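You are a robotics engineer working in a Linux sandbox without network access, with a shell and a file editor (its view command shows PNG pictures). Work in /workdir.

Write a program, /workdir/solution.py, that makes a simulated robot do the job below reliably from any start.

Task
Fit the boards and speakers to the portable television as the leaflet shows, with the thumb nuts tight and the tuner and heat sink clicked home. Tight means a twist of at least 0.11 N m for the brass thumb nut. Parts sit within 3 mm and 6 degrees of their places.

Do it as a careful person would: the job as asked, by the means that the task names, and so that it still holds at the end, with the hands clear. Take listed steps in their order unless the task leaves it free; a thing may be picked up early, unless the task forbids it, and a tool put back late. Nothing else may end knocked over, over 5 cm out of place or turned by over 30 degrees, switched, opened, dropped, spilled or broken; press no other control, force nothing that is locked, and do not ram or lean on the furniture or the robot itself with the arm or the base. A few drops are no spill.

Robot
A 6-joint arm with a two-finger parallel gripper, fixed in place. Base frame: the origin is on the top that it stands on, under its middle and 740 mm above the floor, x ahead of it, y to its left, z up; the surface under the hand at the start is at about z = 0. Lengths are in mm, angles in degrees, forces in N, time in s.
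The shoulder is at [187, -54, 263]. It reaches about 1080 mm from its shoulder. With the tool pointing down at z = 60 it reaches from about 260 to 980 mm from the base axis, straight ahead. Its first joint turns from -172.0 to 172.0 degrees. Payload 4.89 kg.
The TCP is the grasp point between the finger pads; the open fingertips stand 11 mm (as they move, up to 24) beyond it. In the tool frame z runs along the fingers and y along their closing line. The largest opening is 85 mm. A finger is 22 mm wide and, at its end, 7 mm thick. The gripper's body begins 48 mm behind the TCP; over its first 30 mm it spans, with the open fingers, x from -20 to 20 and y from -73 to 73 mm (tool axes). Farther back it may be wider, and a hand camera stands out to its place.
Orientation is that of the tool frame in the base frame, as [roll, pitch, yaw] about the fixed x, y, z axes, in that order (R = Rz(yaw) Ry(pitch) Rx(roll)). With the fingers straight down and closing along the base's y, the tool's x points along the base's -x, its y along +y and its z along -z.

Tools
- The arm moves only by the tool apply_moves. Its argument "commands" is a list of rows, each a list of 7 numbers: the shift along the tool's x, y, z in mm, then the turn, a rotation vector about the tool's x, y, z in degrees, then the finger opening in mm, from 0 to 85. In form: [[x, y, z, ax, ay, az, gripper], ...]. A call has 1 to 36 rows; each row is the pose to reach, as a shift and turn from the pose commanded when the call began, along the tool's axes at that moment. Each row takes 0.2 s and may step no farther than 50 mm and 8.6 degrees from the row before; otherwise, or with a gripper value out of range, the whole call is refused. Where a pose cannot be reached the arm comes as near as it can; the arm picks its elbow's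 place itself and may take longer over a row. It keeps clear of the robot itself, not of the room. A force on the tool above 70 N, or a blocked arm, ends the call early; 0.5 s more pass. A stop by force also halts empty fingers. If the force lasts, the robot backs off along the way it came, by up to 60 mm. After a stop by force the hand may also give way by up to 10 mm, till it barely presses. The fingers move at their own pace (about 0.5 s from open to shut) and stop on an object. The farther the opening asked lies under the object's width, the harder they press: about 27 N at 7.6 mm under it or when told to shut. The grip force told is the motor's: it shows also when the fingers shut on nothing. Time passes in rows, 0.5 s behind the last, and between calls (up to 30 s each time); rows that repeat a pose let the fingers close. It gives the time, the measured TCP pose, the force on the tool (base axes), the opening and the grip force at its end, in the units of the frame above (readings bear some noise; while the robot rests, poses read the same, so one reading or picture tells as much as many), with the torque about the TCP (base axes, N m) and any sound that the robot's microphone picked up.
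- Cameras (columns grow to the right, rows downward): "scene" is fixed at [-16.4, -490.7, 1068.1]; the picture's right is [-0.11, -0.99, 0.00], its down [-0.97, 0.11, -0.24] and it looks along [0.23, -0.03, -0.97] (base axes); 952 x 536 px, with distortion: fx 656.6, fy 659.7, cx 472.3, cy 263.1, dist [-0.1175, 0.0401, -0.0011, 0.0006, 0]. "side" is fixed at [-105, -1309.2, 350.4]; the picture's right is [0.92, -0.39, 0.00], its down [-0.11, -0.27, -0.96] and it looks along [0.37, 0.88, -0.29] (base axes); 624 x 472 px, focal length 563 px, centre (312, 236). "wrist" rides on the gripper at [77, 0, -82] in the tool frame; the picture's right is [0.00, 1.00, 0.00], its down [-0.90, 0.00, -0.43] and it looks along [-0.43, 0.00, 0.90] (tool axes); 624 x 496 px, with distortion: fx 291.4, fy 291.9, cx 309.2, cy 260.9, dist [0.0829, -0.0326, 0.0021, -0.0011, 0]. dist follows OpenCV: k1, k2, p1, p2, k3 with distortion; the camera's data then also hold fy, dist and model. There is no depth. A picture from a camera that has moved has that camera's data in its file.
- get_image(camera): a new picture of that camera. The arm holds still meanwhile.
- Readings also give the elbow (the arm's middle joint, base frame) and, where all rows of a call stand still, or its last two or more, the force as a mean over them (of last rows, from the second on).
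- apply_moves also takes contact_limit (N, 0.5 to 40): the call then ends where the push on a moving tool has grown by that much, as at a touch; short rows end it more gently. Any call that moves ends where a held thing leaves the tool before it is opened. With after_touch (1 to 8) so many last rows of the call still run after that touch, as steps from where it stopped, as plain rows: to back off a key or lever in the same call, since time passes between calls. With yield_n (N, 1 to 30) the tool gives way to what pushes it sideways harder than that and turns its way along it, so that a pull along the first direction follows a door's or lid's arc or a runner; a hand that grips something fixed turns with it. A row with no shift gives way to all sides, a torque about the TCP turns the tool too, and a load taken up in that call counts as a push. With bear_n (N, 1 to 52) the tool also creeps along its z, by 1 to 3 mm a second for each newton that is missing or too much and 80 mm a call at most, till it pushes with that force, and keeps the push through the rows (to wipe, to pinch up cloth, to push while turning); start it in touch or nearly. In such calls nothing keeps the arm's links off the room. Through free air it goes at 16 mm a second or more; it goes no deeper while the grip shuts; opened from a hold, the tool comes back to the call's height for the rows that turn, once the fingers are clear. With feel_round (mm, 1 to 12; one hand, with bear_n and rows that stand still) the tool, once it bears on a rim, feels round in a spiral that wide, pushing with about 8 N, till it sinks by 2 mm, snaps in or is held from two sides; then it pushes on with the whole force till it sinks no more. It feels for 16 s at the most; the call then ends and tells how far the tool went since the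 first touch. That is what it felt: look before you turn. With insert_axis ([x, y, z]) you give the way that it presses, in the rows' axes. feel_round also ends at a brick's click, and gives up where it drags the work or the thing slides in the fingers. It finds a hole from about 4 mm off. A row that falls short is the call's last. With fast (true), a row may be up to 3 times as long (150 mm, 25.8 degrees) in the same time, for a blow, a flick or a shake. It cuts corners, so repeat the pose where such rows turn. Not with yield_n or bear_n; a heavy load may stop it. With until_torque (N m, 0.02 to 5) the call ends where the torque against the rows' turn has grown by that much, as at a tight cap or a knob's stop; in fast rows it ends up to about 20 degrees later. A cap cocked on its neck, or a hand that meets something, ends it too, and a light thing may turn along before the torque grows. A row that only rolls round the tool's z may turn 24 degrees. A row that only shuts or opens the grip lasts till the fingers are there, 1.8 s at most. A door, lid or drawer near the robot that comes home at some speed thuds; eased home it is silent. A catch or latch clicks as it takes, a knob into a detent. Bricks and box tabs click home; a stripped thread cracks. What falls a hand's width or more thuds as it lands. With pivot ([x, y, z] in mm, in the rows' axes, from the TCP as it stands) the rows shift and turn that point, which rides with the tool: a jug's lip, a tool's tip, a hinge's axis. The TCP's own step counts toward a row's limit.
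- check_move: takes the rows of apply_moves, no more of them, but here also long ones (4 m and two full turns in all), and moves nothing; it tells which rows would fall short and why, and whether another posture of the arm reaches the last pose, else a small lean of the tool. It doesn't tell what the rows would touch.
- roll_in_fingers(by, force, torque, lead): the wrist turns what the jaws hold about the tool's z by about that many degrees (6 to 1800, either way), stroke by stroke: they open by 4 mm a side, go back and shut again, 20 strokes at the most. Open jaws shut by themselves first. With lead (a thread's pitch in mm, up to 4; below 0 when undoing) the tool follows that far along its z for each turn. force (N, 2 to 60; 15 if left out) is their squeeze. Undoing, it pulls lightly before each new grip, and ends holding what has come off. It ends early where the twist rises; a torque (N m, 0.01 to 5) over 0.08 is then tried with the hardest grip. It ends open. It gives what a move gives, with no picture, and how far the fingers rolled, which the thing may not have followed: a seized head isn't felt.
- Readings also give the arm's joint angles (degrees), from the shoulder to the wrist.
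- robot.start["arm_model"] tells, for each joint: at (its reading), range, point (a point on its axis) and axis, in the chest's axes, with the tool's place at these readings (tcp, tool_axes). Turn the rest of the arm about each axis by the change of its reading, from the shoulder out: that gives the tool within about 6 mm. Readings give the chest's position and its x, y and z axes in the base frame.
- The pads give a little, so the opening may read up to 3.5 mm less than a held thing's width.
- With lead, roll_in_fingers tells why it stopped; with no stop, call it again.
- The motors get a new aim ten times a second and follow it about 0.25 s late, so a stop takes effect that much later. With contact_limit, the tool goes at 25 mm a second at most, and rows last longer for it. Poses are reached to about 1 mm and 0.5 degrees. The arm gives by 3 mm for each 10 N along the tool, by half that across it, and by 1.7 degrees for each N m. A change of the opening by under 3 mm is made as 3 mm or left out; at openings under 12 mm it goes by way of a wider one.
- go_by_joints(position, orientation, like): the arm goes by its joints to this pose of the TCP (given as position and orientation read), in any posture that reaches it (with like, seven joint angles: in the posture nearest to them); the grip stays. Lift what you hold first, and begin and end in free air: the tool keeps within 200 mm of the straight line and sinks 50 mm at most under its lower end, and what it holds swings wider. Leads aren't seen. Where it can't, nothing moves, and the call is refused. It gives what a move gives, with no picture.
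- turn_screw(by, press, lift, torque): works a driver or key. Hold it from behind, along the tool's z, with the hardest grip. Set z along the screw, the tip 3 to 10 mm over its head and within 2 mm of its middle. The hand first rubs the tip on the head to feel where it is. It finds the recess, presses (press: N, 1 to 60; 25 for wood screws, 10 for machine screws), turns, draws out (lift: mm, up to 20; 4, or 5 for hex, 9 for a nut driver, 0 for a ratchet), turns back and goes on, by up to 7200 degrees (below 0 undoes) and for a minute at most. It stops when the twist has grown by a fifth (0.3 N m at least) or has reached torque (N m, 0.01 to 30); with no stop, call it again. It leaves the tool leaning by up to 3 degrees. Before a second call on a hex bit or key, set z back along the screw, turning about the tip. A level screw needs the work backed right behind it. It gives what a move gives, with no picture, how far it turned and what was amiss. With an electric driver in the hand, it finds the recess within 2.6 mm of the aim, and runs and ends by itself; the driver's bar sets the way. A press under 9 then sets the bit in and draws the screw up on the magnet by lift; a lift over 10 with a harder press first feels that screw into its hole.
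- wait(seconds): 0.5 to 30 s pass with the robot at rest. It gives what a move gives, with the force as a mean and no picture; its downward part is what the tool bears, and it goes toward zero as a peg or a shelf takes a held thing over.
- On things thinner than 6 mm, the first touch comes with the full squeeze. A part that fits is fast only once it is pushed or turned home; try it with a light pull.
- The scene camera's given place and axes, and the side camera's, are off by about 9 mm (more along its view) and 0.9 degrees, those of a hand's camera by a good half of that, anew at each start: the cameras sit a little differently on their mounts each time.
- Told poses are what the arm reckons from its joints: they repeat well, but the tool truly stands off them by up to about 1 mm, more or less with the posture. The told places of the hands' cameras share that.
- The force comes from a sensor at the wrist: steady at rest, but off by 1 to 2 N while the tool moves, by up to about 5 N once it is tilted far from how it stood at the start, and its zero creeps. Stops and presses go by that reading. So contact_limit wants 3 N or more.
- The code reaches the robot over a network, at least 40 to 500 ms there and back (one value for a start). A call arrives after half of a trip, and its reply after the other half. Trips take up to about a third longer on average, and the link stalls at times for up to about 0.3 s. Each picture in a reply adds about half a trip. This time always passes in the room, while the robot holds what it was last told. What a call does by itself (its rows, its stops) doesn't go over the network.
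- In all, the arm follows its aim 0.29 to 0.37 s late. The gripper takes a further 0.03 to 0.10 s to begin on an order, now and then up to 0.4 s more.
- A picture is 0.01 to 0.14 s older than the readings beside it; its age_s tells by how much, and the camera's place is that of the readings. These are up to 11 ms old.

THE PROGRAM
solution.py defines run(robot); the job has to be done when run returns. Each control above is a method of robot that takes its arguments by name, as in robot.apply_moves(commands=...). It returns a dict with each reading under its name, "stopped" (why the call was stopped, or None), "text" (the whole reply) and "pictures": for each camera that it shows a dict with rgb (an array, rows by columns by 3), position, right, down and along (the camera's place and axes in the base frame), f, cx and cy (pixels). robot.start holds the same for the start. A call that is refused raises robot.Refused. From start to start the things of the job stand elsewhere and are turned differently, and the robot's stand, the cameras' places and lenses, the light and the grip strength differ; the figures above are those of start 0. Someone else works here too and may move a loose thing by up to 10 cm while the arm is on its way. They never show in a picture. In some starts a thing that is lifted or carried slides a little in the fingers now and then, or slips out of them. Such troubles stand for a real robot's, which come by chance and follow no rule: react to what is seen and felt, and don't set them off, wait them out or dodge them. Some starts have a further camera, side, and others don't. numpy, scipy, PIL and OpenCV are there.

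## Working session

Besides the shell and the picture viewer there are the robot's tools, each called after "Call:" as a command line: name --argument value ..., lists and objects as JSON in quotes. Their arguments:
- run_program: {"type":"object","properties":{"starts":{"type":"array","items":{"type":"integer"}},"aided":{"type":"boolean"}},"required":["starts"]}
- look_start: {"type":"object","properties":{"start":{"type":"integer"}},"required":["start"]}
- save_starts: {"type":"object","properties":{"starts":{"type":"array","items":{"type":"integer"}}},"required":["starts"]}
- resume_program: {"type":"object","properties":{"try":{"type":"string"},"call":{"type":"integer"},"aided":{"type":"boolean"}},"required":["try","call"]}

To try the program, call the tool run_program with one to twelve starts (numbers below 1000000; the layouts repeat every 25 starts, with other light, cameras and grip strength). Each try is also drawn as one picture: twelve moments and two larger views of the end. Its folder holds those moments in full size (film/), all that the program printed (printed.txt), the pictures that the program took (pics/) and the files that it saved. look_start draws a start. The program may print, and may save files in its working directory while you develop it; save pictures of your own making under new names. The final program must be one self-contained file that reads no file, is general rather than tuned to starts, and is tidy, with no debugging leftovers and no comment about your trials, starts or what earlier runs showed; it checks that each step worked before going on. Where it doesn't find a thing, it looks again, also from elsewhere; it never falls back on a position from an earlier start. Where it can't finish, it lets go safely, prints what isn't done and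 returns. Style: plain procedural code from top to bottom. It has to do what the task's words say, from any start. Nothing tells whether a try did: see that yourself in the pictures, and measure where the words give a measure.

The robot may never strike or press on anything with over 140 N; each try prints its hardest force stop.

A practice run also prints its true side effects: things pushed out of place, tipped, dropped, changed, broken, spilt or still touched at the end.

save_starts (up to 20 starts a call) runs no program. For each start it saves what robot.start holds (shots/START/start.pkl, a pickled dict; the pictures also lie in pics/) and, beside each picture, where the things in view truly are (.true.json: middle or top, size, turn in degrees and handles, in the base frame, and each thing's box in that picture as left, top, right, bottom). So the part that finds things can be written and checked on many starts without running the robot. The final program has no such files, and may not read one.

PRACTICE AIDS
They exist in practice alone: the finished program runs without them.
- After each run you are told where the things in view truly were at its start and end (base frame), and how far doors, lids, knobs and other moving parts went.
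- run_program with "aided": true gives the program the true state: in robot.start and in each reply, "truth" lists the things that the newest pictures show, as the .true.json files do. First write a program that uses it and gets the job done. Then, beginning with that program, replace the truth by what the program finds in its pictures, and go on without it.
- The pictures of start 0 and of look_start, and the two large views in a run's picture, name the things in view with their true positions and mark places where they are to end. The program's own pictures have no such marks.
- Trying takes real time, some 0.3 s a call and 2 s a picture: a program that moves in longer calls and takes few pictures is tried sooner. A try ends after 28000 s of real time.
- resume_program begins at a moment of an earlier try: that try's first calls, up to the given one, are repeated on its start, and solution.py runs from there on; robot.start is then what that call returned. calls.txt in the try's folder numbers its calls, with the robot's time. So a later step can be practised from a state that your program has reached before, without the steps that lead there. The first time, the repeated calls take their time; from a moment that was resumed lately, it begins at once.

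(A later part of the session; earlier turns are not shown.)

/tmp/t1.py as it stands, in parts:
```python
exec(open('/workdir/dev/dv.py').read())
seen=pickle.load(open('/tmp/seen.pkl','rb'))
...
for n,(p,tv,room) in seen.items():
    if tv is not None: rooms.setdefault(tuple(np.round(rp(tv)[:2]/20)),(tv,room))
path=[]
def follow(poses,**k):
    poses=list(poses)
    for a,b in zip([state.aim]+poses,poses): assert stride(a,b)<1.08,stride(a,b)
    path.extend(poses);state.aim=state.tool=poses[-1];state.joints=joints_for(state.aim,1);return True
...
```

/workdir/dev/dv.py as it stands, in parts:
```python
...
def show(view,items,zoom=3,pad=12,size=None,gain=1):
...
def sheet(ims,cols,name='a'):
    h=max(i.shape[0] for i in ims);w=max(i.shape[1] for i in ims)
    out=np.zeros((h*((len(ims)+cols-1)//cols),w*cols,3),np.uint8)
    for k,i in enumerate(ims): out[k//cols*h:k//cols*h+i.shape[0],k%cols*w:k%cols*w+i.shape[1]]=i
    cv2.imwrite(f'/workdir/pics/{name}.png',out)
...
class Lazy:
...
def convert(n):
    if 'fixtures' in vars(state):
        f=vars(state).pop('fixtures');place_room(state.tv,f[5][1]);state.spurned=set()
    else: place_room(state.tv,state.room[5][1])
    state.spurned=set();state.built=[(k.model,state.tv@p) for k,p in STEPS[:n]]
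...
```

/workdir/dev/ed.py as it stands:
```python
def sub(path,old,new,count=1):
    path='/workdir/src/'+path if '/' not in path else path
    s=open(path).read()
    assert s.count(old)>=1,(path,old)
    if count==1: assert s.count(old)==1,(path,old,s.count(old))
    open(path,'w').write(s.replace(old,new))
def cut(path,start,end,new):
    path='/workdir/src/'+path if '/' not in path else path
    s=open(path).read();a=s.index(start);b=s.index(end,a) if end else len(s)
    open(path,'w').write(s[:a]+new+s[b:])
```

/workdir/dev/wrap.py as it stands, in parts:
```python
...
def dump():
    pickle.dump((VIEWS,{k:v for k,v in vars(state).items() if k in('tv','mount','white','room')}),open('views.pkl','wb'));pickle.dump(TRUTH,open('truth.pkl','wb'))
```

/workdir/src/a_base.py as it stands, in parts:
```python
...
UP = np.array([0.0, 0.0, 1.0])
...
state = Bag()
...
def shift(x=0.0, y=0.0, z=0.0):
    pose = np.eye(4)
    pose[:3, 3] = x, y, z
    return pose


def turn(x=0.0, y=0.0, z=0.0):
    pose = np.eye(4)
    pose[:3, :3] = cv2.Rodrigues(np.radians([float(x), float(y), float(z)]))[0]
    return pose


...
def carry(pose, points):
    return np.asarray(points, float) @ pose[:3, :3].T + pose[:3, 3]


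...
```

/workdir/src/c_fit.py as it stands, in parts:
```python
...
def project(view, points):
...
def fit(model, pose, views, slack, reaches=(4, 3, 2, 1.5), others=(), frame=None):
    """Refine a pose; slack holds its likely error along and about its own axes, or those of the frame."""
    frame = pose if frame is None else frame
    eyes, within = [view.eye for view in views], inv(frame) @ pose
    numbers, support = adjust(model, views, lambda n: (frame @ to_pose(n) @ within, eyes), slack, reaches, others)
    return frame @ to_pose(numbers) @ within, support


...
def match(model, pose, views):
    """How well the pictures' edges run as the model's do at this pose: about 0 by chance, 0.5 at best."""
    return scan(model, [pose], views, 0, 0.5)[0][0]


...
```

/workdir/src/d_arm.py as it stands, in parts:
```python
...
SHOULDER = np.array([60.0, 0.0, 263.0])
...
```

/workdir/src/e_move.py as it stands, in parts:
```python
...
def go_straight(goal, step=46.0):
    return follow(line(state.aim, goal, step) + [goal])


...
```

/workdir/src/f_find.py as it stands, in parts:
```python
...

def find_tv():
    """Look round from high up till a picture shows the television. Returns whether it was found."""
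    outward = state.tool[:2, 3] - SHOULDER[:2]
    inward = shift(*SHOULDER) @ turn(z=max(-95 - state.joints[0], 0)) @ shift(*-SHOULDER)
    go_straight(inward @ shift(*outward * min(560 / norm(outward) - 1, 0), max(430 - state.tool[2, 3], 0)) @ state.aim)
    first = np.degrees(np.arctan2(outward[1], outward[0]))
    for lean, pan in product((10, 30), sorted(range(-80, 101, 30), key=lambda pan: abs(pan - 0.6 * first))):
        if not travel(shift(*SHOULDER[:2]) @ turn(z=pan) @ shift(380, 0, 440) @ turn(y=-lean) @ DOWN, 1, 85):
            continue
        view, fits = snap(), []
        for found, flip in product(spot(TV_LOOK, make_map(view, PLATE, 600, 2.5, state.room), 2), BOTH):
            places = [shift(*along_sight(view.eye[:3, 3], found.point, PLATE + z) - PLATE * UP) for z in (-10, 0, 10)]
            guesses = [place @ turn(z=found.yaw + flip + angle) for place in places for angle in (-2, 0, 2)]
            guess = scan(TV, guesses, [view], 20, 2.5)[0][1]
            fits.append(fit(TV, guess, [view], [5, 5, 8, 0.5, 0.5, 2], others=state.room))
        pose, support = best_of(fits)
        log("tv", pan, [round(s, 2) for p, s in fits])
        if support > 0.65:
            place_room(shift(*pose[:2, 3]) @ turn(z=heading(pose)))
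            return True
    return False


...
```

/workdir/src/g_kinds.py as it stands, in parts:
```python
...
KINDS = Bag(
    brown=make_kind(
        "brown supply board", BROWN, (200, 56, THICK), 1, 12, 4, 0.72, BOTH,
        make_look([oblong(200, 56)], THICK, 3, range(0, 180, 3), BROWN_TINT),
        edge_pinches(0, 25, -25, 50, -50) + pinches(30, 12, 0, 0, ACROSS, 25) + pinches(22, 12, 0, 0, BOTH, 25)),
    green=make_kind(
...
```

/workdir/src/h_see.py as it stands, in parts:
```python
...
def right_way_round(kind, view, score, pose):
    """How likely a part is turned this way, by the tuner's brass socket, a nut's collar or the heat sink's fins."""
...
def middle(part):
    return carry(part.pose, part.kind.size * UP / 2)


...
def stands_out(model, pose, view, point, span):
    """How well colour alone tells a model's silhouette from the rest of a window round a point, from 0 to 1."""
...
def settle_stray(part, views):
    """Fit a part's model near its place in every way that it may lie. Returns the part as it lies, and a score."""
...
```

```bash
cd /workdir; cat src/j_handle.py; sed -n '/KEPT 10/,$p' runs/029_start375/log.txt | head -70 | cut -c1-220
```

```text
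# ---------------------------------------------------------------- searching

BENCH_SPOTS = [(-370, 150), (-370, -80), (0, -240), (330, -200), (330, 130)]
MORE_SPOTS = [(0, 140), (200, 140), (-200, 140), (330, 260), (-370, 290), (450, -40), (280, -40), (450, -260), (200, -260),
              (-200, -260), (-450, -240), (-480, 30)]


def survey(spots, distance):
    """Look at spots of the bench, the nearest first. Yields each view."""
    points = [carry(state.tv, (x, y, 0)) for x, y in spots]
    while points:
        points.sort(key=lambda point: norm(point[:2] - state.tool[:2, 3]))
        view = look_at(points.pop(0), distance)
        if view:
            take_stock(view)
            log("survey", {n: len(loose(k)) for n, k in vars(KINDS).items() if loose(k)})
            yield view


def watch_tv():
    """Picture the television as it is now, so that a part that falls on it later will stand out."""
    view = look_at(carry(state.tv, (0, -10, PLATE)), 370)
    state.tv_views = [view] if view else []


def search(kind, due):
    """Look for a missing part, from where it was last known outward. Returns whether it, or a sign of it, was found."""
    view, leads = look_at(state.last_known[:3, 3] * [1, 1, 0], 280), []
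    if view:
        take_stock(view)
    lookouts = [(view, []) for view in state.tv_views] + [(view, [(TV_SPACE, state.tv)]) for view in state.lookouts]
    for before, screens in sorted(lookouts, key=lambda lookout: apart(lookout[0].eye, state.last_known)):
        if len(loose(kind)) >= due or any(lead.score > 0.25 for lead in leads):
            break
        if travel(before.tool, before.side, before.grip):
            view = snap()
            take_stock(view)
            leads += [lead for lead in map(discounted, suspects(kind, view, before, screens)) if lead.score > 0.1]
            log("search", kind.name, len(loose(kind)), due, before.call, [(round(float(p.score), 2), middle(p).round().tolist()) for p in leads])
    if all(lead.score <= 0.25 for lead in leads) and len(loose(kind)) < due:
        any(len(loose(kind)) >= due for _ in survey(MORE_SPOTS, 280))
    if len(loose(kind)) < due and leads:
        state.parts.append(max(leads, key=lambda lead: lead.score))
        state.tried.append(middle(state.parts[-1]))
        state.fumbled.add(kind.name)
    return len(loose(kind)) >= due or bool(leads)


def discounted(lead):
    """A suspect place counts for less where it has come to nothing before or where a known part lies."""
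    for part in state.parts:
        if norm(middle(part) - middle(lead)) < part.kind.radius + 8:
            lead.score *= 0 if part.kind is lead.kind else 0.55
    lead.score *= 0.45 ** sum(norm(point - middle(lead)) < lead.kind.radius + 8 for point in state.tried)
    return lead


def forget(part):
    state.parts = [other for other in state.parts if other is not part]


def look_closely(part, goal):
    """Look at a part from close by; from two sides where it may have fallen over. Returns it, or None, and the views."""
    kind, point = part.kind, middle(part)
    if kind.name in state.fumbled:
        views = [look_at(point, 165 + kind.radius, None, 25)]
        rolled = state.joints - [0, 0, 0, 0, 0, np.copysign(110, state.joints[5])]
        views.append(look_at(point, 165 + kind.radius, rolled, 25))
    else:
        plan = make_plan(part, goal)
        views = [look_at(part.pose[:3, 3], 190 + 0.7 * kind.radius, plan and plan.pick.joints)]
    views = [view for view in views if view]
    if not views:
        part.trouble += 1
        return None, views
    for view in views:
        take_stock(view)
    if kind.name in state.fumbled:
        forget(part)
        found, score = settle_stray(part, views)
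        if score > (0.35 if kind.snaps else 0.2) and not is_built(found):
            state.parts = [other for other in state.parts if not overlap(other, found)] + [found]
            return found, views
    near = [other for other in loose(kind) if norm(middle(other) - point) < 25]
    if not near: log("NOT SEEN", kind.name)
    return min(near, key=lambda other: norm(middle(other) - point), default=None), views


def is_built(part):
    """Whether a sighting is only one of the parts that are fitted already."""
    return any(model is part.kind.model and apart(pose, part.pose) < part.kind.radius for model, pose in state.built)


# ---------------------------------------------------------------- picking up

def holding():
    return state.held is not None and state.held.shut + 4.5 < state.reply["opening"] < state.held.width + 4.5


def creep(goal, limit, step=2.0):
    """Go straight to a tool pose till the push reaches the limit. Returns how far above it the tool stopped."""
    start = state.aim
    if not follow(line(start, goal, step) + [goal], contact_limit=limit):
        way = goal[:3, 3] - start[:3, 3]
        state.aim = blend(start, goal, np.clip((state.tool[:3, 3] - start[:3, 3]) @ way / (way @ way + 1e-9), 0, 1))
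    log("creep", state.tool[:3, 3] - goal[:3, 3], state.reply["contact_force"], (state.reply["stopped"] or "")[:30], state.reply.get("heard"))
    return state.tool[2, 3] - goal[2, 3]


def comes_free(pull):
    """Try the held part with a light pull. Returns whether it came along."""
    return creep(shift(0, 0, LIFT) @ state.aim, pull, 4) > -2.5


def lower_till_borne():
    creep(shift(0, 0, -state.tool[2, 3]) @ state.aim, 5, 5)


def let_go(opening):
    """Open the fingers and draw them up and away."""
    set_fingers(min(opening, 85))
    state.held = None
    clear = shift(0, 0, 12) @ state.aim @ shift(0, 0, -12)
    follow(line(state.aim, clear, 12) + line(clear, shift(0, 0, 33) @ clear, 25))


def recheck(part, pose, view, slack, share):
    """Refit a part near a pose. Returns None where it should show, but has less than this share of its usual support."""
    kind, others = part.kind, fixtures() + shapes(state.parts)
    seen, support = fit(kind.model, pose, [view], slack, others=others)
    log("recheck", rp(seen), to_row(inv(pose) @ seen), support)
    if not in_view(part, view, others, 0.3, np.inf):
        return pose
    return seen if support > share * min(kind.clear, part.support) else None


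def pick_up(part, views, goal):
    """Check that the part is still there, grip it and check the grip. Returns whether it is held."""
    kind, plan = part.kind, make_plan(part, goal)
    if not plan or not travel(plan.pick.away, plan.pick.side, plan.grip.opening):
        log("NO WAY" if plan else "NO PLAN", kind.name, rp(part.pose))
        state.spurned.add(plan and id(plan.grip))
        part.trouble += 1
        if part.trouble > 2:
            forget(part)
        return False
    log("look", kind.name, rp(part.pose), part.support, "grip", plan.grip.cost, plan.grip.width, "cost", plan.cost, plan.pick.side)
    forget(part)
    view = snap()
    slack = kind.slack / 2 if kind.board or tilt(part.pose) < 1 else np.array([1, 1, 1, 2, 2, 2 * (not kind.ring)])
    pose = recheck(part, part.pose @ plan.pick.spin, view, slack, 0.75)
    if pose is None or apart(pose, part.pose) > 4:
        log("MOVED")
        return False
    pose = fit(kind.model, pose, [view, *views], slack + [0, 0, 1, 0, 0, 0], (2, 1.5), fixtures() + shapes(state.parts))[0]
    tool = pose @ plan.grip.pose
    back = to_row(inv(plan.pick.pose) @ plan.pick.away)[:3]
    if go_straight(tool @ shift(*30 * back / norm(back)), 25) and creep(tool, 6, 5) < 4:
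        set_fingers(plan.grip.shut)
        log("grip", state.reply["opening"], state.reply["finger_force"], state.reply["contact_force"])
        # A ring may ride up in the grip, which one picture cannot tell from a shift along the fingers' width.
        play = [0.25, 1.6, 1, 0, 0, 0] if kind.ring and tilt(pose) < 1 else slack * [0.8, 0.8, 0.2, 0.2, 0.4, 0.8]
        seen = recheck(part, pose, snap(), play, 0.4)
        if seen is not None:
            state.held = Bag(**{**vars(plan.grip), "kind": kind, "pose": inv(seen) @ state.tool, "origin": seen})
            if holding() and comes_free(12):
                return True
    log("MISSED")
    state.fumbled.add(kind.name)
    state.spurned.add(id(plan.grip))
    let_go(plan.grip.opening)
    return False


# ---------------------------------------------------------------- setting parts in place

def measure_hold(view):
    """Find how the held part sits in the fingers now: it may have slid down, or swung round if held off its middle."""
    held, kind = state.held, state.held.kind
    pose, tips = state.tool @ inv(held.pose), state.tool @ shift(0, 0, finger_length(held.width))
    frame = shift(*carry(tips, -5 * UP)) @ turn(z=heading(tips @ turn(z=90)))
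    depth = min(carry(pose, kind.model.points)[:, 2].max() - lowest(state.tool, hand_shape(held.width)), HOVER)
    swings = range(-12, 13, 2) if abs(carry(inv(frame) @ pose, kind.size * UP / 2)[1]) > 15 else [0]
    slid = [frame @ shift(0, 0, -drop) @ turn(x=angle) @ inv(frame) @ pose
            for drop in np.arange(0, max(depth, 2)) for angle in swings]
    starts = [pose] + [guess for _, guess in scan(kind.plain, slid, [view], 0, 0.6)[:3]]
    slack = [0.4, 0.5, 0.8, 1, 0.5, 0.5 * (not kind.ring)]
    fits = [fit(kind.model, start, [view], slack, frame=frame)[0] for start in starts]
    now, _ = best_of((guess, match(kind.plain, guess, [view]) + 0.04 * (guess is fits[0])) for guess in fits)
    log("hand", to_row(inv(frame) @ now @ inv(pose) @ frame), _, "SLID" * (now is not fits[0]), state.reply["opening"])
    held.pose = inv(now) @ state.tool


def aim_at(goal, view, in_front):
    """The goal as this view of the television has it."""
    others = [(model, pose) for model, pose in fixtures() if model is not TV] + [in_front]
    tv, support = fit(TV, state.tv, [view], [1, 1, 1, 0.1, 0.1, 0.15], (3, 2, 1.5), others, goal)
    log("tv", to_row(inv(goal) @ tv @ inv(state.tv) @ goal), support)
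    return tv @ inv(state.tv) @ goal if support > 0.4 else goal


def carry_over(goal):
    """Bring the held part over a goal. Returns the goal turned as the part will come down on it, or None."""
    kind = state.held.kind
    options = place_stances(kind, goal, state.held, obstacles(), state.side)
    for stance in sorted(options, key=lambda stance: stance.cost + effort(stance.joints, state.joints))[:3]:
        if holding() and travel(stance.away, stance.side):
            return goal @ stance.spin
    log("CARRY FAILED", len(options), state.reply["stopped"], state.reply["opening"], rp(state.tool))
    return None


def feel_in():
    """Feel round for the hole with the held part, pressing straight down."""
    down = (-UP @ state.aim[:3, :3]).tolist()
    note(state.robot.apply_moves(commands=rows_for([state.aim] * 3), bear_n=8, feel_round=4, insert_axis=down))
    log("felt", state.tool[:3, 3] - state.aim[:3, 3], state.reply["contact_force"], state.reply["stopped"])
    state.aim = state.tool


def set_on(goal):
    """Carry the held part over its goal, slide it on and let go. Returns its pose, or None."""
    held, kind = state.held, state.held.kind
    goal = carry_over(goal)
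    for _ in range(2 * (goal is not None)):
        view = snap()
        measure_hold(view)
        tool = aim_at(goal, view, (kind.model, state.tool @ inv(held.pose))) @ held.pose
        go_straight(shift(0, 0, kind.entry + 3) @ tool, 6)
        for push in (5, 12) if kind.ring else (5,):
            if holding() and state.tool[2, 3] - tool[2, 3] > kind.seat:
                creep(shift(0, 0, -4) @ tool, push)
        if holding() and state.tool[2, 3] - tool[2, 3] > kind.seat:
            log("BLOCKED", state.tool[2, 3] - tool[2, 3])
            feel_in()
        if not holding():
            break
        if state.tool[2, 3] - tool[2, 3] < kind.seat:
            pose = state.tool @ inv(held.pose)
            let_go(held.release)
            return pose
        go_straight(shift(0, 0, kind.entry + HOVER + tool[2, 3] - state.aim[2, 3]) @ state.aim, 6)
    return None


def put_aside(goal):
    """Set the held part down on the table, if possible where a new grip will bring it to the goal, and let go."""
    held, kind, boxes = state.held, state.held.kind, obstacles()
    rest, drop, _ = resting(kind, held)
    places = (shift(0, 0, drop) @ place @ rest for place in spare_places(kind))
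    places = list(islice((place for place in places if place_stances(kind, place, held, boxes, state.side)), 24))
    good = (place for place in places if choose_grip(kind, shift(0, 0, -drop) @ place, goal, boxes))
    for place in chain(islice(good, 2), places[::8], [held.origin]):
        place = carry_over(place)
        if not holding():
            return
        if place is not None:
            measure_hold(snap())
            creep(shift(0, 0, -2) @ place @ held.pose, 5)
            break
    else:
        lower_till_borne()
    pose = shift(0, 0, 2 - drop) @ state.tool @ inv(held.pose)
    log("PUT ASIDE", rp(pose), drop)
    if holding():
        state.parts.append(Bag(kind=kind, pose=pose, support=0, trouble=0))
    let_go(held.release)


def tighten(place):
    """Run the nut at this place down with the wrist and tighten it. Returns whether the twist was reached."""
    boxes, hand = obstacles(), hand_shape(30)
    options = []
    for side in (1, -1):
        tools = [shift(*place[:3, 3]) @ spin @ KINDS.nut.grips[0].pose for spin in KINDS.nut.spins]
        joints = [joints_for(tool, side) for tool in tools]
        free = {round(j[5]): clearance(j, hand, boxes, 3) > 2 for j in joints if j is not None}
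        for tool, j in zip(tools, joints):
            if j is not None and free[round(j[5])]:
                room = min([abs(roll - j[5]) for roll in free if not free[roll]] + [172 - abs(j[5]), 125])
                options.append((effort(j, state.joints) - room / 3, len(options), tool, side))
    for _, _, tool, side in sorted(options)[:3]:
        if travel(shift(0, 0, 20) @ tool, side, 28) and creep(tool, 6, 5) < 2:
            break
    else:
        return False
    for _ in range(3):
        note(state.robot.roll_in_fingers(by=1440, force=15, torque=0.15, lead=0.8))
        state.aim, state.grip = state.tool, 28
        log("rolled", state.reply.get("fingers rolled"), state.reply["stopped"], state.reply.get("heard"), state.tool[2, 3] - tool[2, 3], state.joints[5])
        tight = "torque" in (state.reply["stopped"] or "")
        if tight:
            break
    let_go(28)
    return tight


def click_home(kind, place):
    """Push on the middle of a part with the shut fingertips. Returns whether it was heard to snap in."""
    boxes, options = obstacles(), []
    for grip in pinches(0, kind.size[2], yaws=range(0, 360, 30), leans=(12,)):
        found = stances(kind, place, grip, lambda tool: [shift(0, 0, HOVER) @ tool], HOVER, hand_shape(0), boxes)
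        options += [(grip.cost + stance.cost + effort(stance.joints, state.joints), stance) for stance in found]
    for _, stance in sorted(options, key=lambda option: option[0])[:3]:
        if travel(stance.away, stance.side, 0):
            for push in (26, 38):
                if "snap" not in state.sounds:
                    creep(stance.pose, 4)
                    creep(shift(0, 0, -20) @ stance.pose, push, 0.6)
                    go_straight(stance.away)
            break
    return "snap" in state.sounds


def off_goal(kind, pose, goal):
    """How far the farthest edge of a part lies from where it belongs."""
    points = kind.model.points
    return min(norm(carry(pose, points) - carry(goal @ spin, points), axis=1).max() for spin in kind.spins)


def seated(kind, goal):
    """Whether a picture shows the part at its goal."""
    view = snap()
    goal = aim_at(goal, view, (kind.model, goal))
    poses = [fit(kind.model, shift(0, 0, z) @ goal, [view], [0.4, 0.4, 2, 1, 1, 0.5], others=fixtures())[0] for z in (0, 3)]
    pose, score = best_of((pose, match(kind.plain, pose, [view])) for pose in poses)
    log("seat", to_row(inv(goal) @ pose), score, off_goal(kind, pose, goal))
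    return score > 0.1 and off_goal(kind, shift(0, 0, max(goal[2, 3] - pose[2, 3], 0)) @ pose, goal) < 2.7


def bring(part, views, goal):
    """Pick a part up and set it on its goal. Returns its pose there, or None."""
    if not pick_up(part, views, goal):
        return None
    pose = set_on(goal) if state.held.firm else None
    if pose is None:
        if holding():
            put_aside(goal)
        else: log("SLIP", rp(state.tool))
        state.held, state.last_known = None, state.tool
        state.fumbled.add(part.kind.name)
    return pose


def fit_part(kind, goal, due):
    """Fetch one of the parts of this kind that are still due and fit it at the goal. Returns whether that worked."""
    state.tried, state.spurned, vain = [], set(), 0
    for _ in range(16):
        if len(loose(kind)) < due and vain < 2 and not search(kind, due):
            state.tried, vain = [], vain + 1
        if not loose(kind):
            continue
        part = min(loose(kind), key=lambda part: 1000 * part.trouble + apart(part.pose, goal))
        if part.support:
            state.last_known = part.pose
        part, views = look_closely(part, goal)
        if part is None:
            continue
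        state.sounds.clear()
        there = not kind.snaps and off_goal(kind, part.pose, goal) < (8 if kind is KINDS.nut else 3.5)
        pose = part.pose if there else bring(part, views, goal)
        if pose is None:
            continue
        forget(part)
        if kind is KINDS.nut:
            done = tighten(pose) and seated(kind, goal)
        else:
            done = click_home(kind, pose) if kind.snaps else there or seated(kind, goal)
        if done:
            state.built.append((kind.model, goal))
            return True
        log("NOT SEATED")
        state.parts.append(Bag(kind=kind, pose=goal, support=0, trouble=-1))
        state.last_known = goal
        state.fumbled.add(kind.name)
    return False


[353 1366] KEPT 10
[358 1378] look tuner [ 418.66 -740.69    0.   -153.88    0.  ] 0.68 grip 0.0 36 cost 5.73 1
[359 1378] recheck [ 417.86 -740.38    0.   -153.83    0.  ] [ 0.58 -0.62  0.    0.    0.    0.05] 0.86
[361 1383] creep [0.23 0.78 0.4 ] [0.4, -0.4, 0.2]  None
[362 1384] grip 36.0 27.4 [0.6, -0.4, 0.6]
[363 1384] recheck [ 418.07 -741.17   -0.78 -153.42    0.  ] [0.07 0.39 0.   0.   0.   0.38] 0.74
[364 1387] creep [-0.37 -0.02 -0.1 ] [-0.3, -0.5, -0.2]  None
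[366 1387]   ! apply_moves stopped in row 20: the held thing left the tool; the commanded pose is now the measured one None  [ 288. -546.  118.]
[366 1392] CARRY FAILED 1 stopped in row 20: the held thing left the tool; the commanded pose is now the measured one 26.7 [ 288.2  -546.5   117.7   164.5   179.86]
[366 1392] SLIP [ 288.2  -546.5   117.7   164.5   179.86]
[372 1405] search tuner 0 1 199 []
[378 1422] search tuner 0 1 353 [(0.38, [313.0, -562.0, 42.0])]
[384 1437] stray tuner [(175, 0.11), (88, 0.1), (20, 0.09), (88, 0.09), (88, 0.09), (87, 0.09), (87, 0.08)] [ 295.13 -561.53   74.45   88.4   174.62] 0.44
[384 1437] NOT SEEN tuner
[390 1478] search tuner 0 1 199 []
[396 1495] search tuner 0 1 353 [(0.17, [313.0, -562.0, 42.0])]
[402 1513] search tuner 0 1 202 [(0.17, [313.0, -562.0, 42.0])]
[405 1520] search tuner 0 1 190 [(0.17, [313.0, -562.0, 42.0])]
[408 1530] search tuner 0 1 196 [(0.17, [313.0, -562.0, 42.0])]
[411 1539] search tuner 0 1 193 [(0.17, [313.0, -562.0, 42.0])]
[414 1547] survey {'speaker': 2, 'sink': 1, 'bush': 4}
[417 1556] survey {'speaker': 2, 'sink': 1, 'bush': 4}
[420 1564] survey {'speaker': 2, 'sink': 1, 'bush': 4}
[423 1571] survey {'speaker': 2, 'sink': 1, 'bush': 4}
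[426 1578] survey {'speaker': 2, 'sink': 1, 'bush': 4}
[429 1585] survey {'speaker': 2, 'sink': 1, 'bush': 4}
[432 1592] survey {'speaker': 2, 'sink': 1, 'bush': 4}
[435 1600] survey {'speaker': 2, 'sink': 1, 'bush': 4}
[438 1607] survey {'speaker': 2, 'sink': 1, 'bush': 4}
[441 1615] survey {'speaker': 2, 'sink': 1, 'bush': 4}
[445 1628] survey {'speaker': 2, 'sink': 1, 'bush': 4}
[451 1641] stray tuner [(90, 0.19), (90, 0.18), (90, 0.17), (7, 0.15), (91, 0.14), (90, 0.14), (174, 0.13)] [ 312.41 -559.83   46.94   21.3    90.15] 0.48
[451 1641] NOT SEEN tuner
[454 1672] search tuner 0 1 199 []
[460 1688] search tuner 0 1 353 []
[466 1706] search tuner 0 1 202 []
[469 1715] search tuner 0 1 190 []
[472 1724] search tuner 0 1 196 []
[475 1733] search tuner 0 1 193 []
[478 1742] survey {'speaker': 2, 'sink': 1, 'bush': 4}
[481 1750] survey {'speaker': 2, 'sink': 1, 'bush': 4}
[484 1757] survey {'speaker': 2, 'sink': 1, 'bush': 4}
[487 1764] survey {'speaker': 2, 'sink': 1, 'bush': 4}
[490 1771] survey {'speaker': 2, 'sink': 1, 'bush': 4}
[493 1777] survey {'speaker': 2, 'sink': 1, 'bush': 4}
[496 1784] survey {'speaker': 2, 'sink': 1, 'bush': 4}
[499 1791] survey {'speaker': 2, 'sink': 1, 'bush': 4}
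[502 1797] survey {'speaker': 2, 'sink': 1, 'bush': 4}
[505 1807] survey {'speaker': 2, 'sink': 1, 'bush': 4}
[508 1814] survey {'speaker': 2, 'sink': 1, 'bush': 4}
[511 1823] search tuner 0 1 199 []
[517 1840] search tuner 0 1 353 [(0.38, [312.0, -562.0, 42.0])]
[523 1855] stray tuner [(93, 0.1), (176, 0.1), (93, 0.1), (26, 0.1), (19, 0.1), (89, 0.09), (90, 0.09)] [ 324.51 -585.98   33.76 -159.98   93.11] 0.24
[523 1855] NOT SEEN tuner
[529 1893] search tuner 0 1 199 []
[535 1910] search tuner 0 1 353 [(0.18, [312.0, -562.0, 42.0])]
[541 1928] search tuner 0 1 202 [(0.18, [312.0, -562.0, 42.0])]
[544 1936] search tuner 0 1 190 [(0.18, [312.0, -562.0, 42.0])]
[547 1946] search tuner 0 1 196 [(0.18, [312.0, -562.0, 42.0])]
[550 1954] search tuner 0 1 193 [(0.18, [312.0, -562.0, 42.0])]
[553 1963] survey {'speaker': 2, 'sink': 1, 'bush': 4}
[556 1972] survey {'speaker': 2, 'sink': 1, 'bush': 4}
[559 1979] survey {'speaker': 2, 'sink': 1, 'bush': 4}
[562 1986] survey {'speaker': 2, 'sink': 1, 'bush': 4}
[565 1992] survey {'speaker': 2, 'sink': 1, 'bush': 4}
[568 1999] survey {'speaker': 2, 'sink': 1, 'bush': 4}
[571 2006] survey {'speaker': 2, 'sink': 1, 'bush': 4}
[574 2013] survey {'speaker': 2, 'sink': 1, 'bush': 4}
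[577 2021] survey {'speaker': 2, 'sink': 1, 'bush': 4}
[580 2030] survey {'speaker': 2, 'sink': 1, 'bush': 4}
```

```bash
cd /workdir; python3 - <<'E'
import sys;sys.path.insert(0,'dev')
from ed import *
sub('f_find.py','''def find_tv():
    """Look round from high up till a picture shows the television. Returns whether it was found."""
    outward = state.tool[:2, 3] - SHOULDER[:2]
    inward = shift(*SHOULDER) @ turn(z=max(-95 - state.joints[0], 0)) @ shift(*-SHOULDER)
    go_straight(inward @ shift(*outward * min(560 / norm(outward) - 1, 0), max(430 - state.tool[2, 3], 0)) @ state.aim)
    first''','''def come_into_the_open():
    """Swing the elbow away from the post on the robot's stand, then draw the hand in and up."""
    away = max(-92 - state.joints[0], 0)
    if away:
        steps = np.linspace(0, away, 2 + int(away / 2.5))[1:]
        follow(shift(*SHOULDER) @ turn(z=angle) @ shift(*-SHOULDER) @ state.aim for angle in steps)
    outward = state.tool[:2, 3] - SHOULDER[:2]
    go_straight(shift(*outward * min(560 / norm(outward) - 1, 0), max(430 - state.tool[2, 3], 0)) @ state.aim)


def find_tv():
    """Look round from high up till a picture shows the television. Returns whether it was found."""
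    come_into_the_open()
    outward = state.tool[:2, 3] - SHOULDER[:2]
    first''')
E
python3 /tmp/t1.py
cat > /tmp/t2.py <<'E'
exec(open('/workdir/dev/dv.py').read())
L=Lazy('029_start375');print([c for c in L.F if 350<c<460 or 515<c<525])
ims=[]
for c in (353,378,381,384,448,451,520,523):
    if c not in L: continue
    v=L[c];p=project(v,np.array([[313,-562,42.]]))[0];print(c,v.eye[:3,3],p)
    z=4 if c<380 else 2
    M=np.array([[z,0,200-p[0]*z],[0,z,200-p[1]*z]]);im=cv2.warpAffine(v.rgb[:,:,::-1].astype(np.uint8),M,(400,400),flags=cv2.INTER_CUBIC);cv2.putText(im,str(c),(5,20),0,.7,(0,0,255),2);ims.append(im)
sheet(ims,4)
E
python3 /tmp/t2.py
```

```text
[353, 356, 359, 363, 372, 378, 381, 384, 390, 396, 402, 405, 408, 411, 414, 417, 420, 423, 426, 429, 432, 435, 438, 441, 445, 448, 451, 454, 517, 520, 523]
353 [ 238.39 -380.45  404.49] [323.92 278.52]
378 [ 238.35 -380.81  404.39] [323.16 277.91]
381 [ 253.57 -505.07  216.69] [309.99 262.28]
384 [ 386.1  -525.32  216.48] [311.19 261.53]
448 [ 249.65 -455.5   188.64] [311.27 262.5 ]
451 [ 290.33 -587.05  230.89] [308.66 261.57]
520 [ 253.27 -505.82  216.06] [309.6  263.07]
523 [ 385.53 -525.24  215.95] [310.21 260.92]Traceback (most recent call last):
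  File "/tmp/t1.py", line 26, in <module>
    place_room(tv,room[5][1]);b=pack_boxes(state.room[1:]);cs.append(min(clearance(q,hand,b) for q in js))
                  ~~~~^^^
TypeError: 'NoneType' object is not subscriptable
```

View /workdir/pics/a.png

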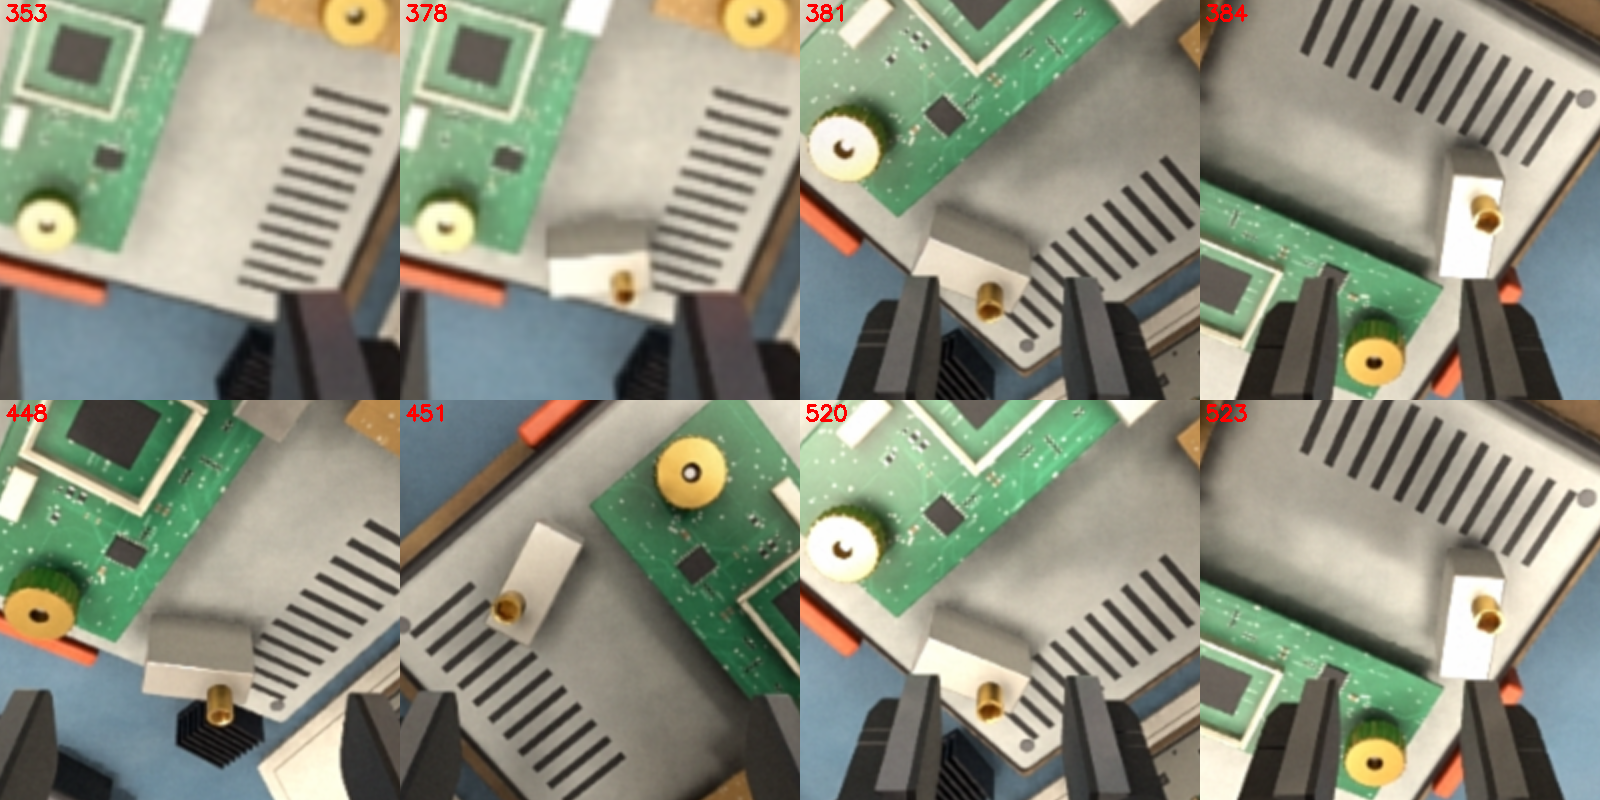

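```bash
cd /workdir; sed -i 's/if tv is not None: rooms/if tv is not None and room is not None and len(room)==7: rooms/' /tmp/t1.py; python3 /tmp/t1.py; cat dev/sr.py; grep -h "stray" runs/*/log.txt | grep -E "tuner|sink" | cut -c1-200
```

```text
326
[[   5.61  198.44   57.92 -216.73 -753.87  312.25]
 [   6.08  225.45   68.37  -58.37 -579.72  286.18]
 [   6.16  200.84   57.9  -205.31 -758.58  364.67]
 [   6.22  201.87   57.93 -199.98 -759.61  366.94]
 [   6.24  196.21   57.81 -192.79 -765.09  294.31]]
[[  26.1   174.08   71.71   65.09 -547.76  235.76]
 [  26.64  174.23   56.71 -176.47 -799.72  292.19]
 [  27.22  174.38   72.77   86.49 -428.48  235.53]
 [  30.18  175.74   71.86   68.14 -520.24  236.78]
 [  17.03  176.34   68.65   54.9  -585.5   237.66]]
[[  26.64  174.23   56.71 -176.47 -799.72  292.19]
 [  15.41  179.33   56.98 -199.79 -785.03  280.98]
 [  17.34  182.16   57.11 -173.   -789.92  299.42]]
from dv import *
import dv,time
K={k.name:k for k in vars(KINDS).values()}
_b=best_of;LAST=[]
def best_of(f):
    f=list(f);LAST[:]=f;return _b(f)
dv.best_of=best_of;dv.log=lambda *a:None
def case(tag,kind,views,pt,eye,tl,at):
    t0=time.time();part=Bag(kind=kind,pose=shift(*pt-kind.size*UP/2),eye=eye,trouble=0);settle_stray(part,views);good=[0];bad=[(0,0)]
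    for p,m in LAST:
        t=tilt(p.pose);e=min(abs(t-tl),abs(180-t-tl) if kind.ring and kind is not KINDS.nut else 999)
        if e<15 and (at is None or norm(middle(p)[:2]-at[:2])<4): good.append(m)
        else: bad.append((m,t))
    print(f'{tag} {kind.name.split()[-1]} {tl}: {max(good):.2f}/{max(bad)[0]:.2f}@{max(bad)[1]:.0f} {time.time()-t0:.0f}s','BAD'*bool(max(bad)[0]>max(good) if tl>=0 else max(bad)[0]>.2),end=' | ',flush=True)
if sys.argv[1]=='0':
  for run,n,k,calls,pt,tl in (('023_start305',7,'nut',(266,269),(343,-624,9),90),('021_start275',6,'nut',(296,299),(326,-507,41),180),('021_start281',16,'speaker',(657,660),(476,-2,12),90),('021_start281',3,'spacer',(147,150),(314,-527,40),0),('021_start281',11,'sink',(424,427),(330,-647,9),0),('023_start301',10,'tuner',(338,341),(676,-271,8),0),
  ('024_start336',6,'nut',(234,237),(449,-399,41),90),('024_start336',6,'nut',(258,261),(754,-407,55),180),('024_start336',6,'nut',(276,279),(733,-472,7),90),('024_start336',6,'nut',(359,362),(344,-498,7),0),('024_start338',9,'nut',(326,329),(303,-871,7),0),('024_start330',9,'nut',(408,411),(376,-699,7),0),
  ('024_start335',10,'tuner',(423,426),(138,-393,8),180),('024_start335',10,'tuner',(624,627),(78,-523,8),0),('024_start338',10,'tuner',(392,395),(77,-520,8),0),('024_start335',10,'tuner',(443,446),(78,-531,18),90),('024_start330',0,'spacer',(59,62),(308,-404,40),0),('024_start330',4,'brown',(175,178),(250,-27,17),0),
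  ('021_start275',6,'nut',(222,225),(192,-180,11),-99),('021_start275',6,'nut',(261,264),(350,-585,41),-99),('021_start275',6,'nut',(243,246),(246,-476,54),-99),('021_start281',11,'sink',(395,398),(117,26,80),-99),('021_start281',16,'speaker',(567,570),(231,-150,16),-99),('023_start305',7,'nut',(538,541),(311,-611,7),-99),('024_start335',10,'tuner',(417,420),(205,-371,45),-99)):
    L=Lazy(run);convert(n);cs=[c for c in L.F if calls[0]-2<=c<=calls[1]][-2:];pt=np.array(pt,float)
    case(run[-3:],getattr(KINDS,k),[L[c] for c in cs],pt,pt+100*UP,tl,None)
else:
  for n,e in enumerate(pickle.load(open('/tmp/events.pkl','rb'))):
    kind=K[e['kind']];state.tv=e['fixtures'][2][1];place_room(state.tv,e['fixtures'][5][1]);state.built=e['fixtures'][7:];state.white=e['white'];state.parts=[]
    eye=e['views'][0].eye[:3,3];pt=e['at']+[.1*kind.radius+2,-2,0];pt=along_sight(eye,pt,ground_under(eye,pt)+kind.size[2]/2)
    case(n,kind,e['views'][1:],pt,eye,e['tl'],e['at'])
[373 1199] stray heat sink [(90, 0.1), (90, 0.1), (90, 0.1), (90, 0.1), (90, 0.09), (90, 0.09), (90, 0.08)] [-279.81  -37.87   22.98   53.82   90.  ] 0.25
[392 1265] stray heat sink [(0, 0.29), (0, 0.27), (0, 0.27), (18, 0.25), (18, 0.25), (180, 0.23), (180, 0.23)] [ 117.51   26.77   84.07 -136.15    0.  ] 0.42
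[398 1277] stray heat sink [(19, 0.32), (19, 0.32), (0, 0.24), (0, 0.22), (0, 0.22), (20, 0.21), (20, 0.21)] [108.02  26.04  81.77 -31.11  19.27] 0.44
[404 1296] stray heat sink [(19, 0.26), (21, 0.26), (21, 0.26), (19, 0.26), (0, 0.24), (0, 0.23), (0, 0.23)] [100.78  16.72  72.82 -91.09  19.09] 0.37
[427 1346] stray heat sink [(0, 0.6), (0, 0.6), (0, 0.49), (90, 0.49), (90, 0.48), (16, 0.47), (16, 0.47)] [ 329.81 -646.9     0.    107.14    0.  ] 0.71
[341 1147] stray tuner [(0, 0.52), (0, 0.52), (0, 0.52), (0, 0.51), (180, 0.48), (180, 0.48), (0, 0.4)] [ 676.25 -271.6     0.    148.74    0.  ] 0.67
[420 1298] stray tuner [(93, 0.18), (88, 0.16), (87, 0.16), (87, 0.15), (88, 0.15), (88, 0.14), (179, 0.1)] [ 220.81 -381.6    41.83  -89.59   92.71] 0.28
[426 1317] stray tuner [(179, 0.57), (0, 0.47), (0, 0.47), (180, 0.47), (1, 0.46), (0, 0.46), (11, 0.42)] [ 137.93 -393.27   15.76   16.67  179.37] 0.61
[446 1368] stray tuner [(89, 0.61), (89, 0.57), (88, 0.57), (90, 0.5), (92, 0.49), (92, 0.35), (91, 0.35)] [  77.75 -531.26   17.35  -50.3    88.68] 0.49
[466 1410] stray tuner [(90, 0.6), (89, 0.53), (91, 0.53), (90, 0.51), (92, 0.5), (91, 0.45), (91, 0.45)] [  79.07 -531.4    18.09  -18.62   89.71] 0.62
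[486 1455] stray tuner [(90, 0.51), (90, 0.51), (90, 0.51), (90, 0.46), (90, 0.45), (90, 0.44), (89, 0.27)] [  74.36 -532.03   17.54    4.64   90.14] 0.68
[506 1498] stray tuner [(89, 0.57), (89, 0.57), (88, 0.54), (92, 0.51), (92, 0.49), (91, 0.41), (91, 0.41)] [  79.8  -531.27   17.93  -58.58   89.19] 0.6
[526 1544] stray tuner [(90, 0.5), (90, 0.5), (90, 0.46), (90, 0.45), (90, 0.44), (90, 0.28), (90, 0.27)] [  76.55 -532.63   17.48    6.3    90.19] 0.69
[546 1589] stray tuner [(90, 0.6), (90, 0.56), (91, 0.56), (89, 0.56), (92, 0.53), (91, 0.46), (91, 0.46)] [  79.11 -532.42   17.91  162.16   89.66] 0.66
[590 1655] stray tuner [(90, 0.57), (88, 0.55), (90, 0.54), (90, 0.54), (87, 0.5), (90, 0.41), (90, 0.4)] [  70.85 -489.98   17.44   -2.82   90.42] 0.65
[627 1735] stray tuner [(179, 0.62), (179, 0.61), (1, 0.59), (1, 0.59), (1, 0.57), (1, 0.55), (15, 0.41)] [  78.06 -523.64   15.72   90.97  179.  ] 0.82
[395 1239] stray tuner [(0, 0.68), (0, 0.68), (0, 0.65), (1, 0.63), (180, 0.59), (179, 0.58), (18, 0.4)] [  77.13 -520.08   -0.55  -89.49    0.49] 0.7
[372 1266] stray heat sink [(2, 0.64), (2, 0.64), (2, 0.64), (2, 0.64), (16, 0.5), (16, 0.49), (21, 0.42)] [ 344.15 -770.52    0.47  117.87    2.09] 0.75
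[349 1241] stray tuner [(1, 0.8), (1, 0.8), (2, 0.8), (13, 0.6), (1, 0.52), (20, 0.5), (179, 0.46)] [ 560.66 -162.92   -0.33 -164.67    0.52] 0.73
[356 1398] stray tuner [(2, 0.7), (2, 0.7), (2, 0.7), (178, 0.5), (2, 0.49), (178, 0.47), (178, 0.46)] [ 186.77 -629.51   -0.71    0.75    2.42] 0.6
[424 1408] stray heat sink [(4, 0.67), (4, 0.67), (4, 0.67), (4, 0.67), (17, 0.53), (17, 0.53), (23, 0.44)] [ 319.78 -840.08   -0.28  154.69    3.77] 0.66
[349 1243] stray tuner [(1, 0.74), (1, 0.74), (1, 0.74), (8, 0.62), (12, 0.55), (1, 0.48), (9, 0.46)] [ 260.04 -653.67    0.12  166.84    0.75] 0.68
[421 1465] stray tuner [(1, 0.86), (1, 0.86), (0, 0.83), (0, 0.83), (11, 0.78), (9, 0.78), (11, 0.76)] [ 349.   -374.48   -0.48   96.46    0.55] 0.84
[384 1437] stray tuner [(175, 0.11), (88, 0.1), (20, 0.09), (88, 0.09), (88, 0.09), (87, 0.09), (87, 0.08)] [ 295.13 -561.53   74.45   88.4   174.62] 0.44
[451 1641] stray tuner [(90, 0.19), (90, 0.18), (90, 0.17), (7, 0.15), (91, 0.14), (90, 0.14), (174, 0.13)] [ 312.41 -559.83   46.94   21.3    90.15] 0.48
[523 1855] stray tuner [(93, 0.1), (176, 0.1), (93, 0.1), (26, 0.1), (19, 0.1), (89, 0.09), (90, 0.09)] [ 324.51 -585.98   33.76 -159.98   93.11] 0.24
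[590 2056] stray tuner [(90, 0.19), (89, 0.18), (90, 0.17), (180, 0.16), (180, 0.16), (6, 0.15), (6, 0.15)] [ 314.67 -559.56   46.17   21.5    89.8 ] 0.55
```

```bash
cd /workdir; cat > /tmp/t2.py <<'E'
exec(open('/workdir/dev/dv.py').read())
L=Lazy('029_start375');convert(10);kind=KINDS.tuner
vs=[L[c] for c in (381,384,448,451,520,523)]
part=Bag(kind=kind,pose=shift(*np.array([313,-562,42.])-kind.size*UP/2),eye=L[378].eye[:3,3],trouble=0)
f,s=settle_stray(part,vs[2:4]);print(f.pose,middle(f))
p,s=fit(kind.plain,f.pose,vs,[2,2,3,7,7,5]);print(p,s,carry(p,[0,0,8]))
pickle.dump(p,open('/tmp/p375.pkl','wb'))
for v in vs: print(v.call,match(kind.plain,p,[v]),stands_out(kind.model,p,v,carry(p,[0,0,8]),1.3*kind.radius+10),right_way_round(kind,v,0,p))
sheet([show(v,[(kind.model,p)],size=400,pad=25) for v in vs],3)
E
python3 /tmp/t2.py
```

```text
stray tuner [(90, 0.19), (90, 0.18), (90, 0.17), (90, 0.16), (8, 0.15), (90, 0.15), (91, 0.14)] [ 312.33 -559.88   46.93   21.34   90.17] 0.47394981151312554
[[   0.93    0.      0.36  312.33]
 [   0.36   -0.     -0.93 -559.88]
 [  -0.      1.     -0.     46.  ]
 [   0.      0.      0.      1.  ]] [ 315.24 -567.33   46.  ]
[[   0.93    0.01    0.37  312.13]
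 [   0.37   -0.01   -0.93 -560.12]
 [  -0.01    1.     -0.01   46.21]
 [   0.      0.      0.      1.  ]] 0.41953880278531125 [ 315.06 -567.56   46.12]
381 0.3000055204807107 0.187159766495407 0.25
384 0.11753145916609943 0.04754377447172764 0.25
448 0.18612185951652738 0.19027158487938 0.25
451 0.22905907382286916 0.14778054991528533 0.25
520 0.28589204829226367 0.18796787641917723 0.25
523 0.08366938395019265 0.037134533039301476 0.25
```

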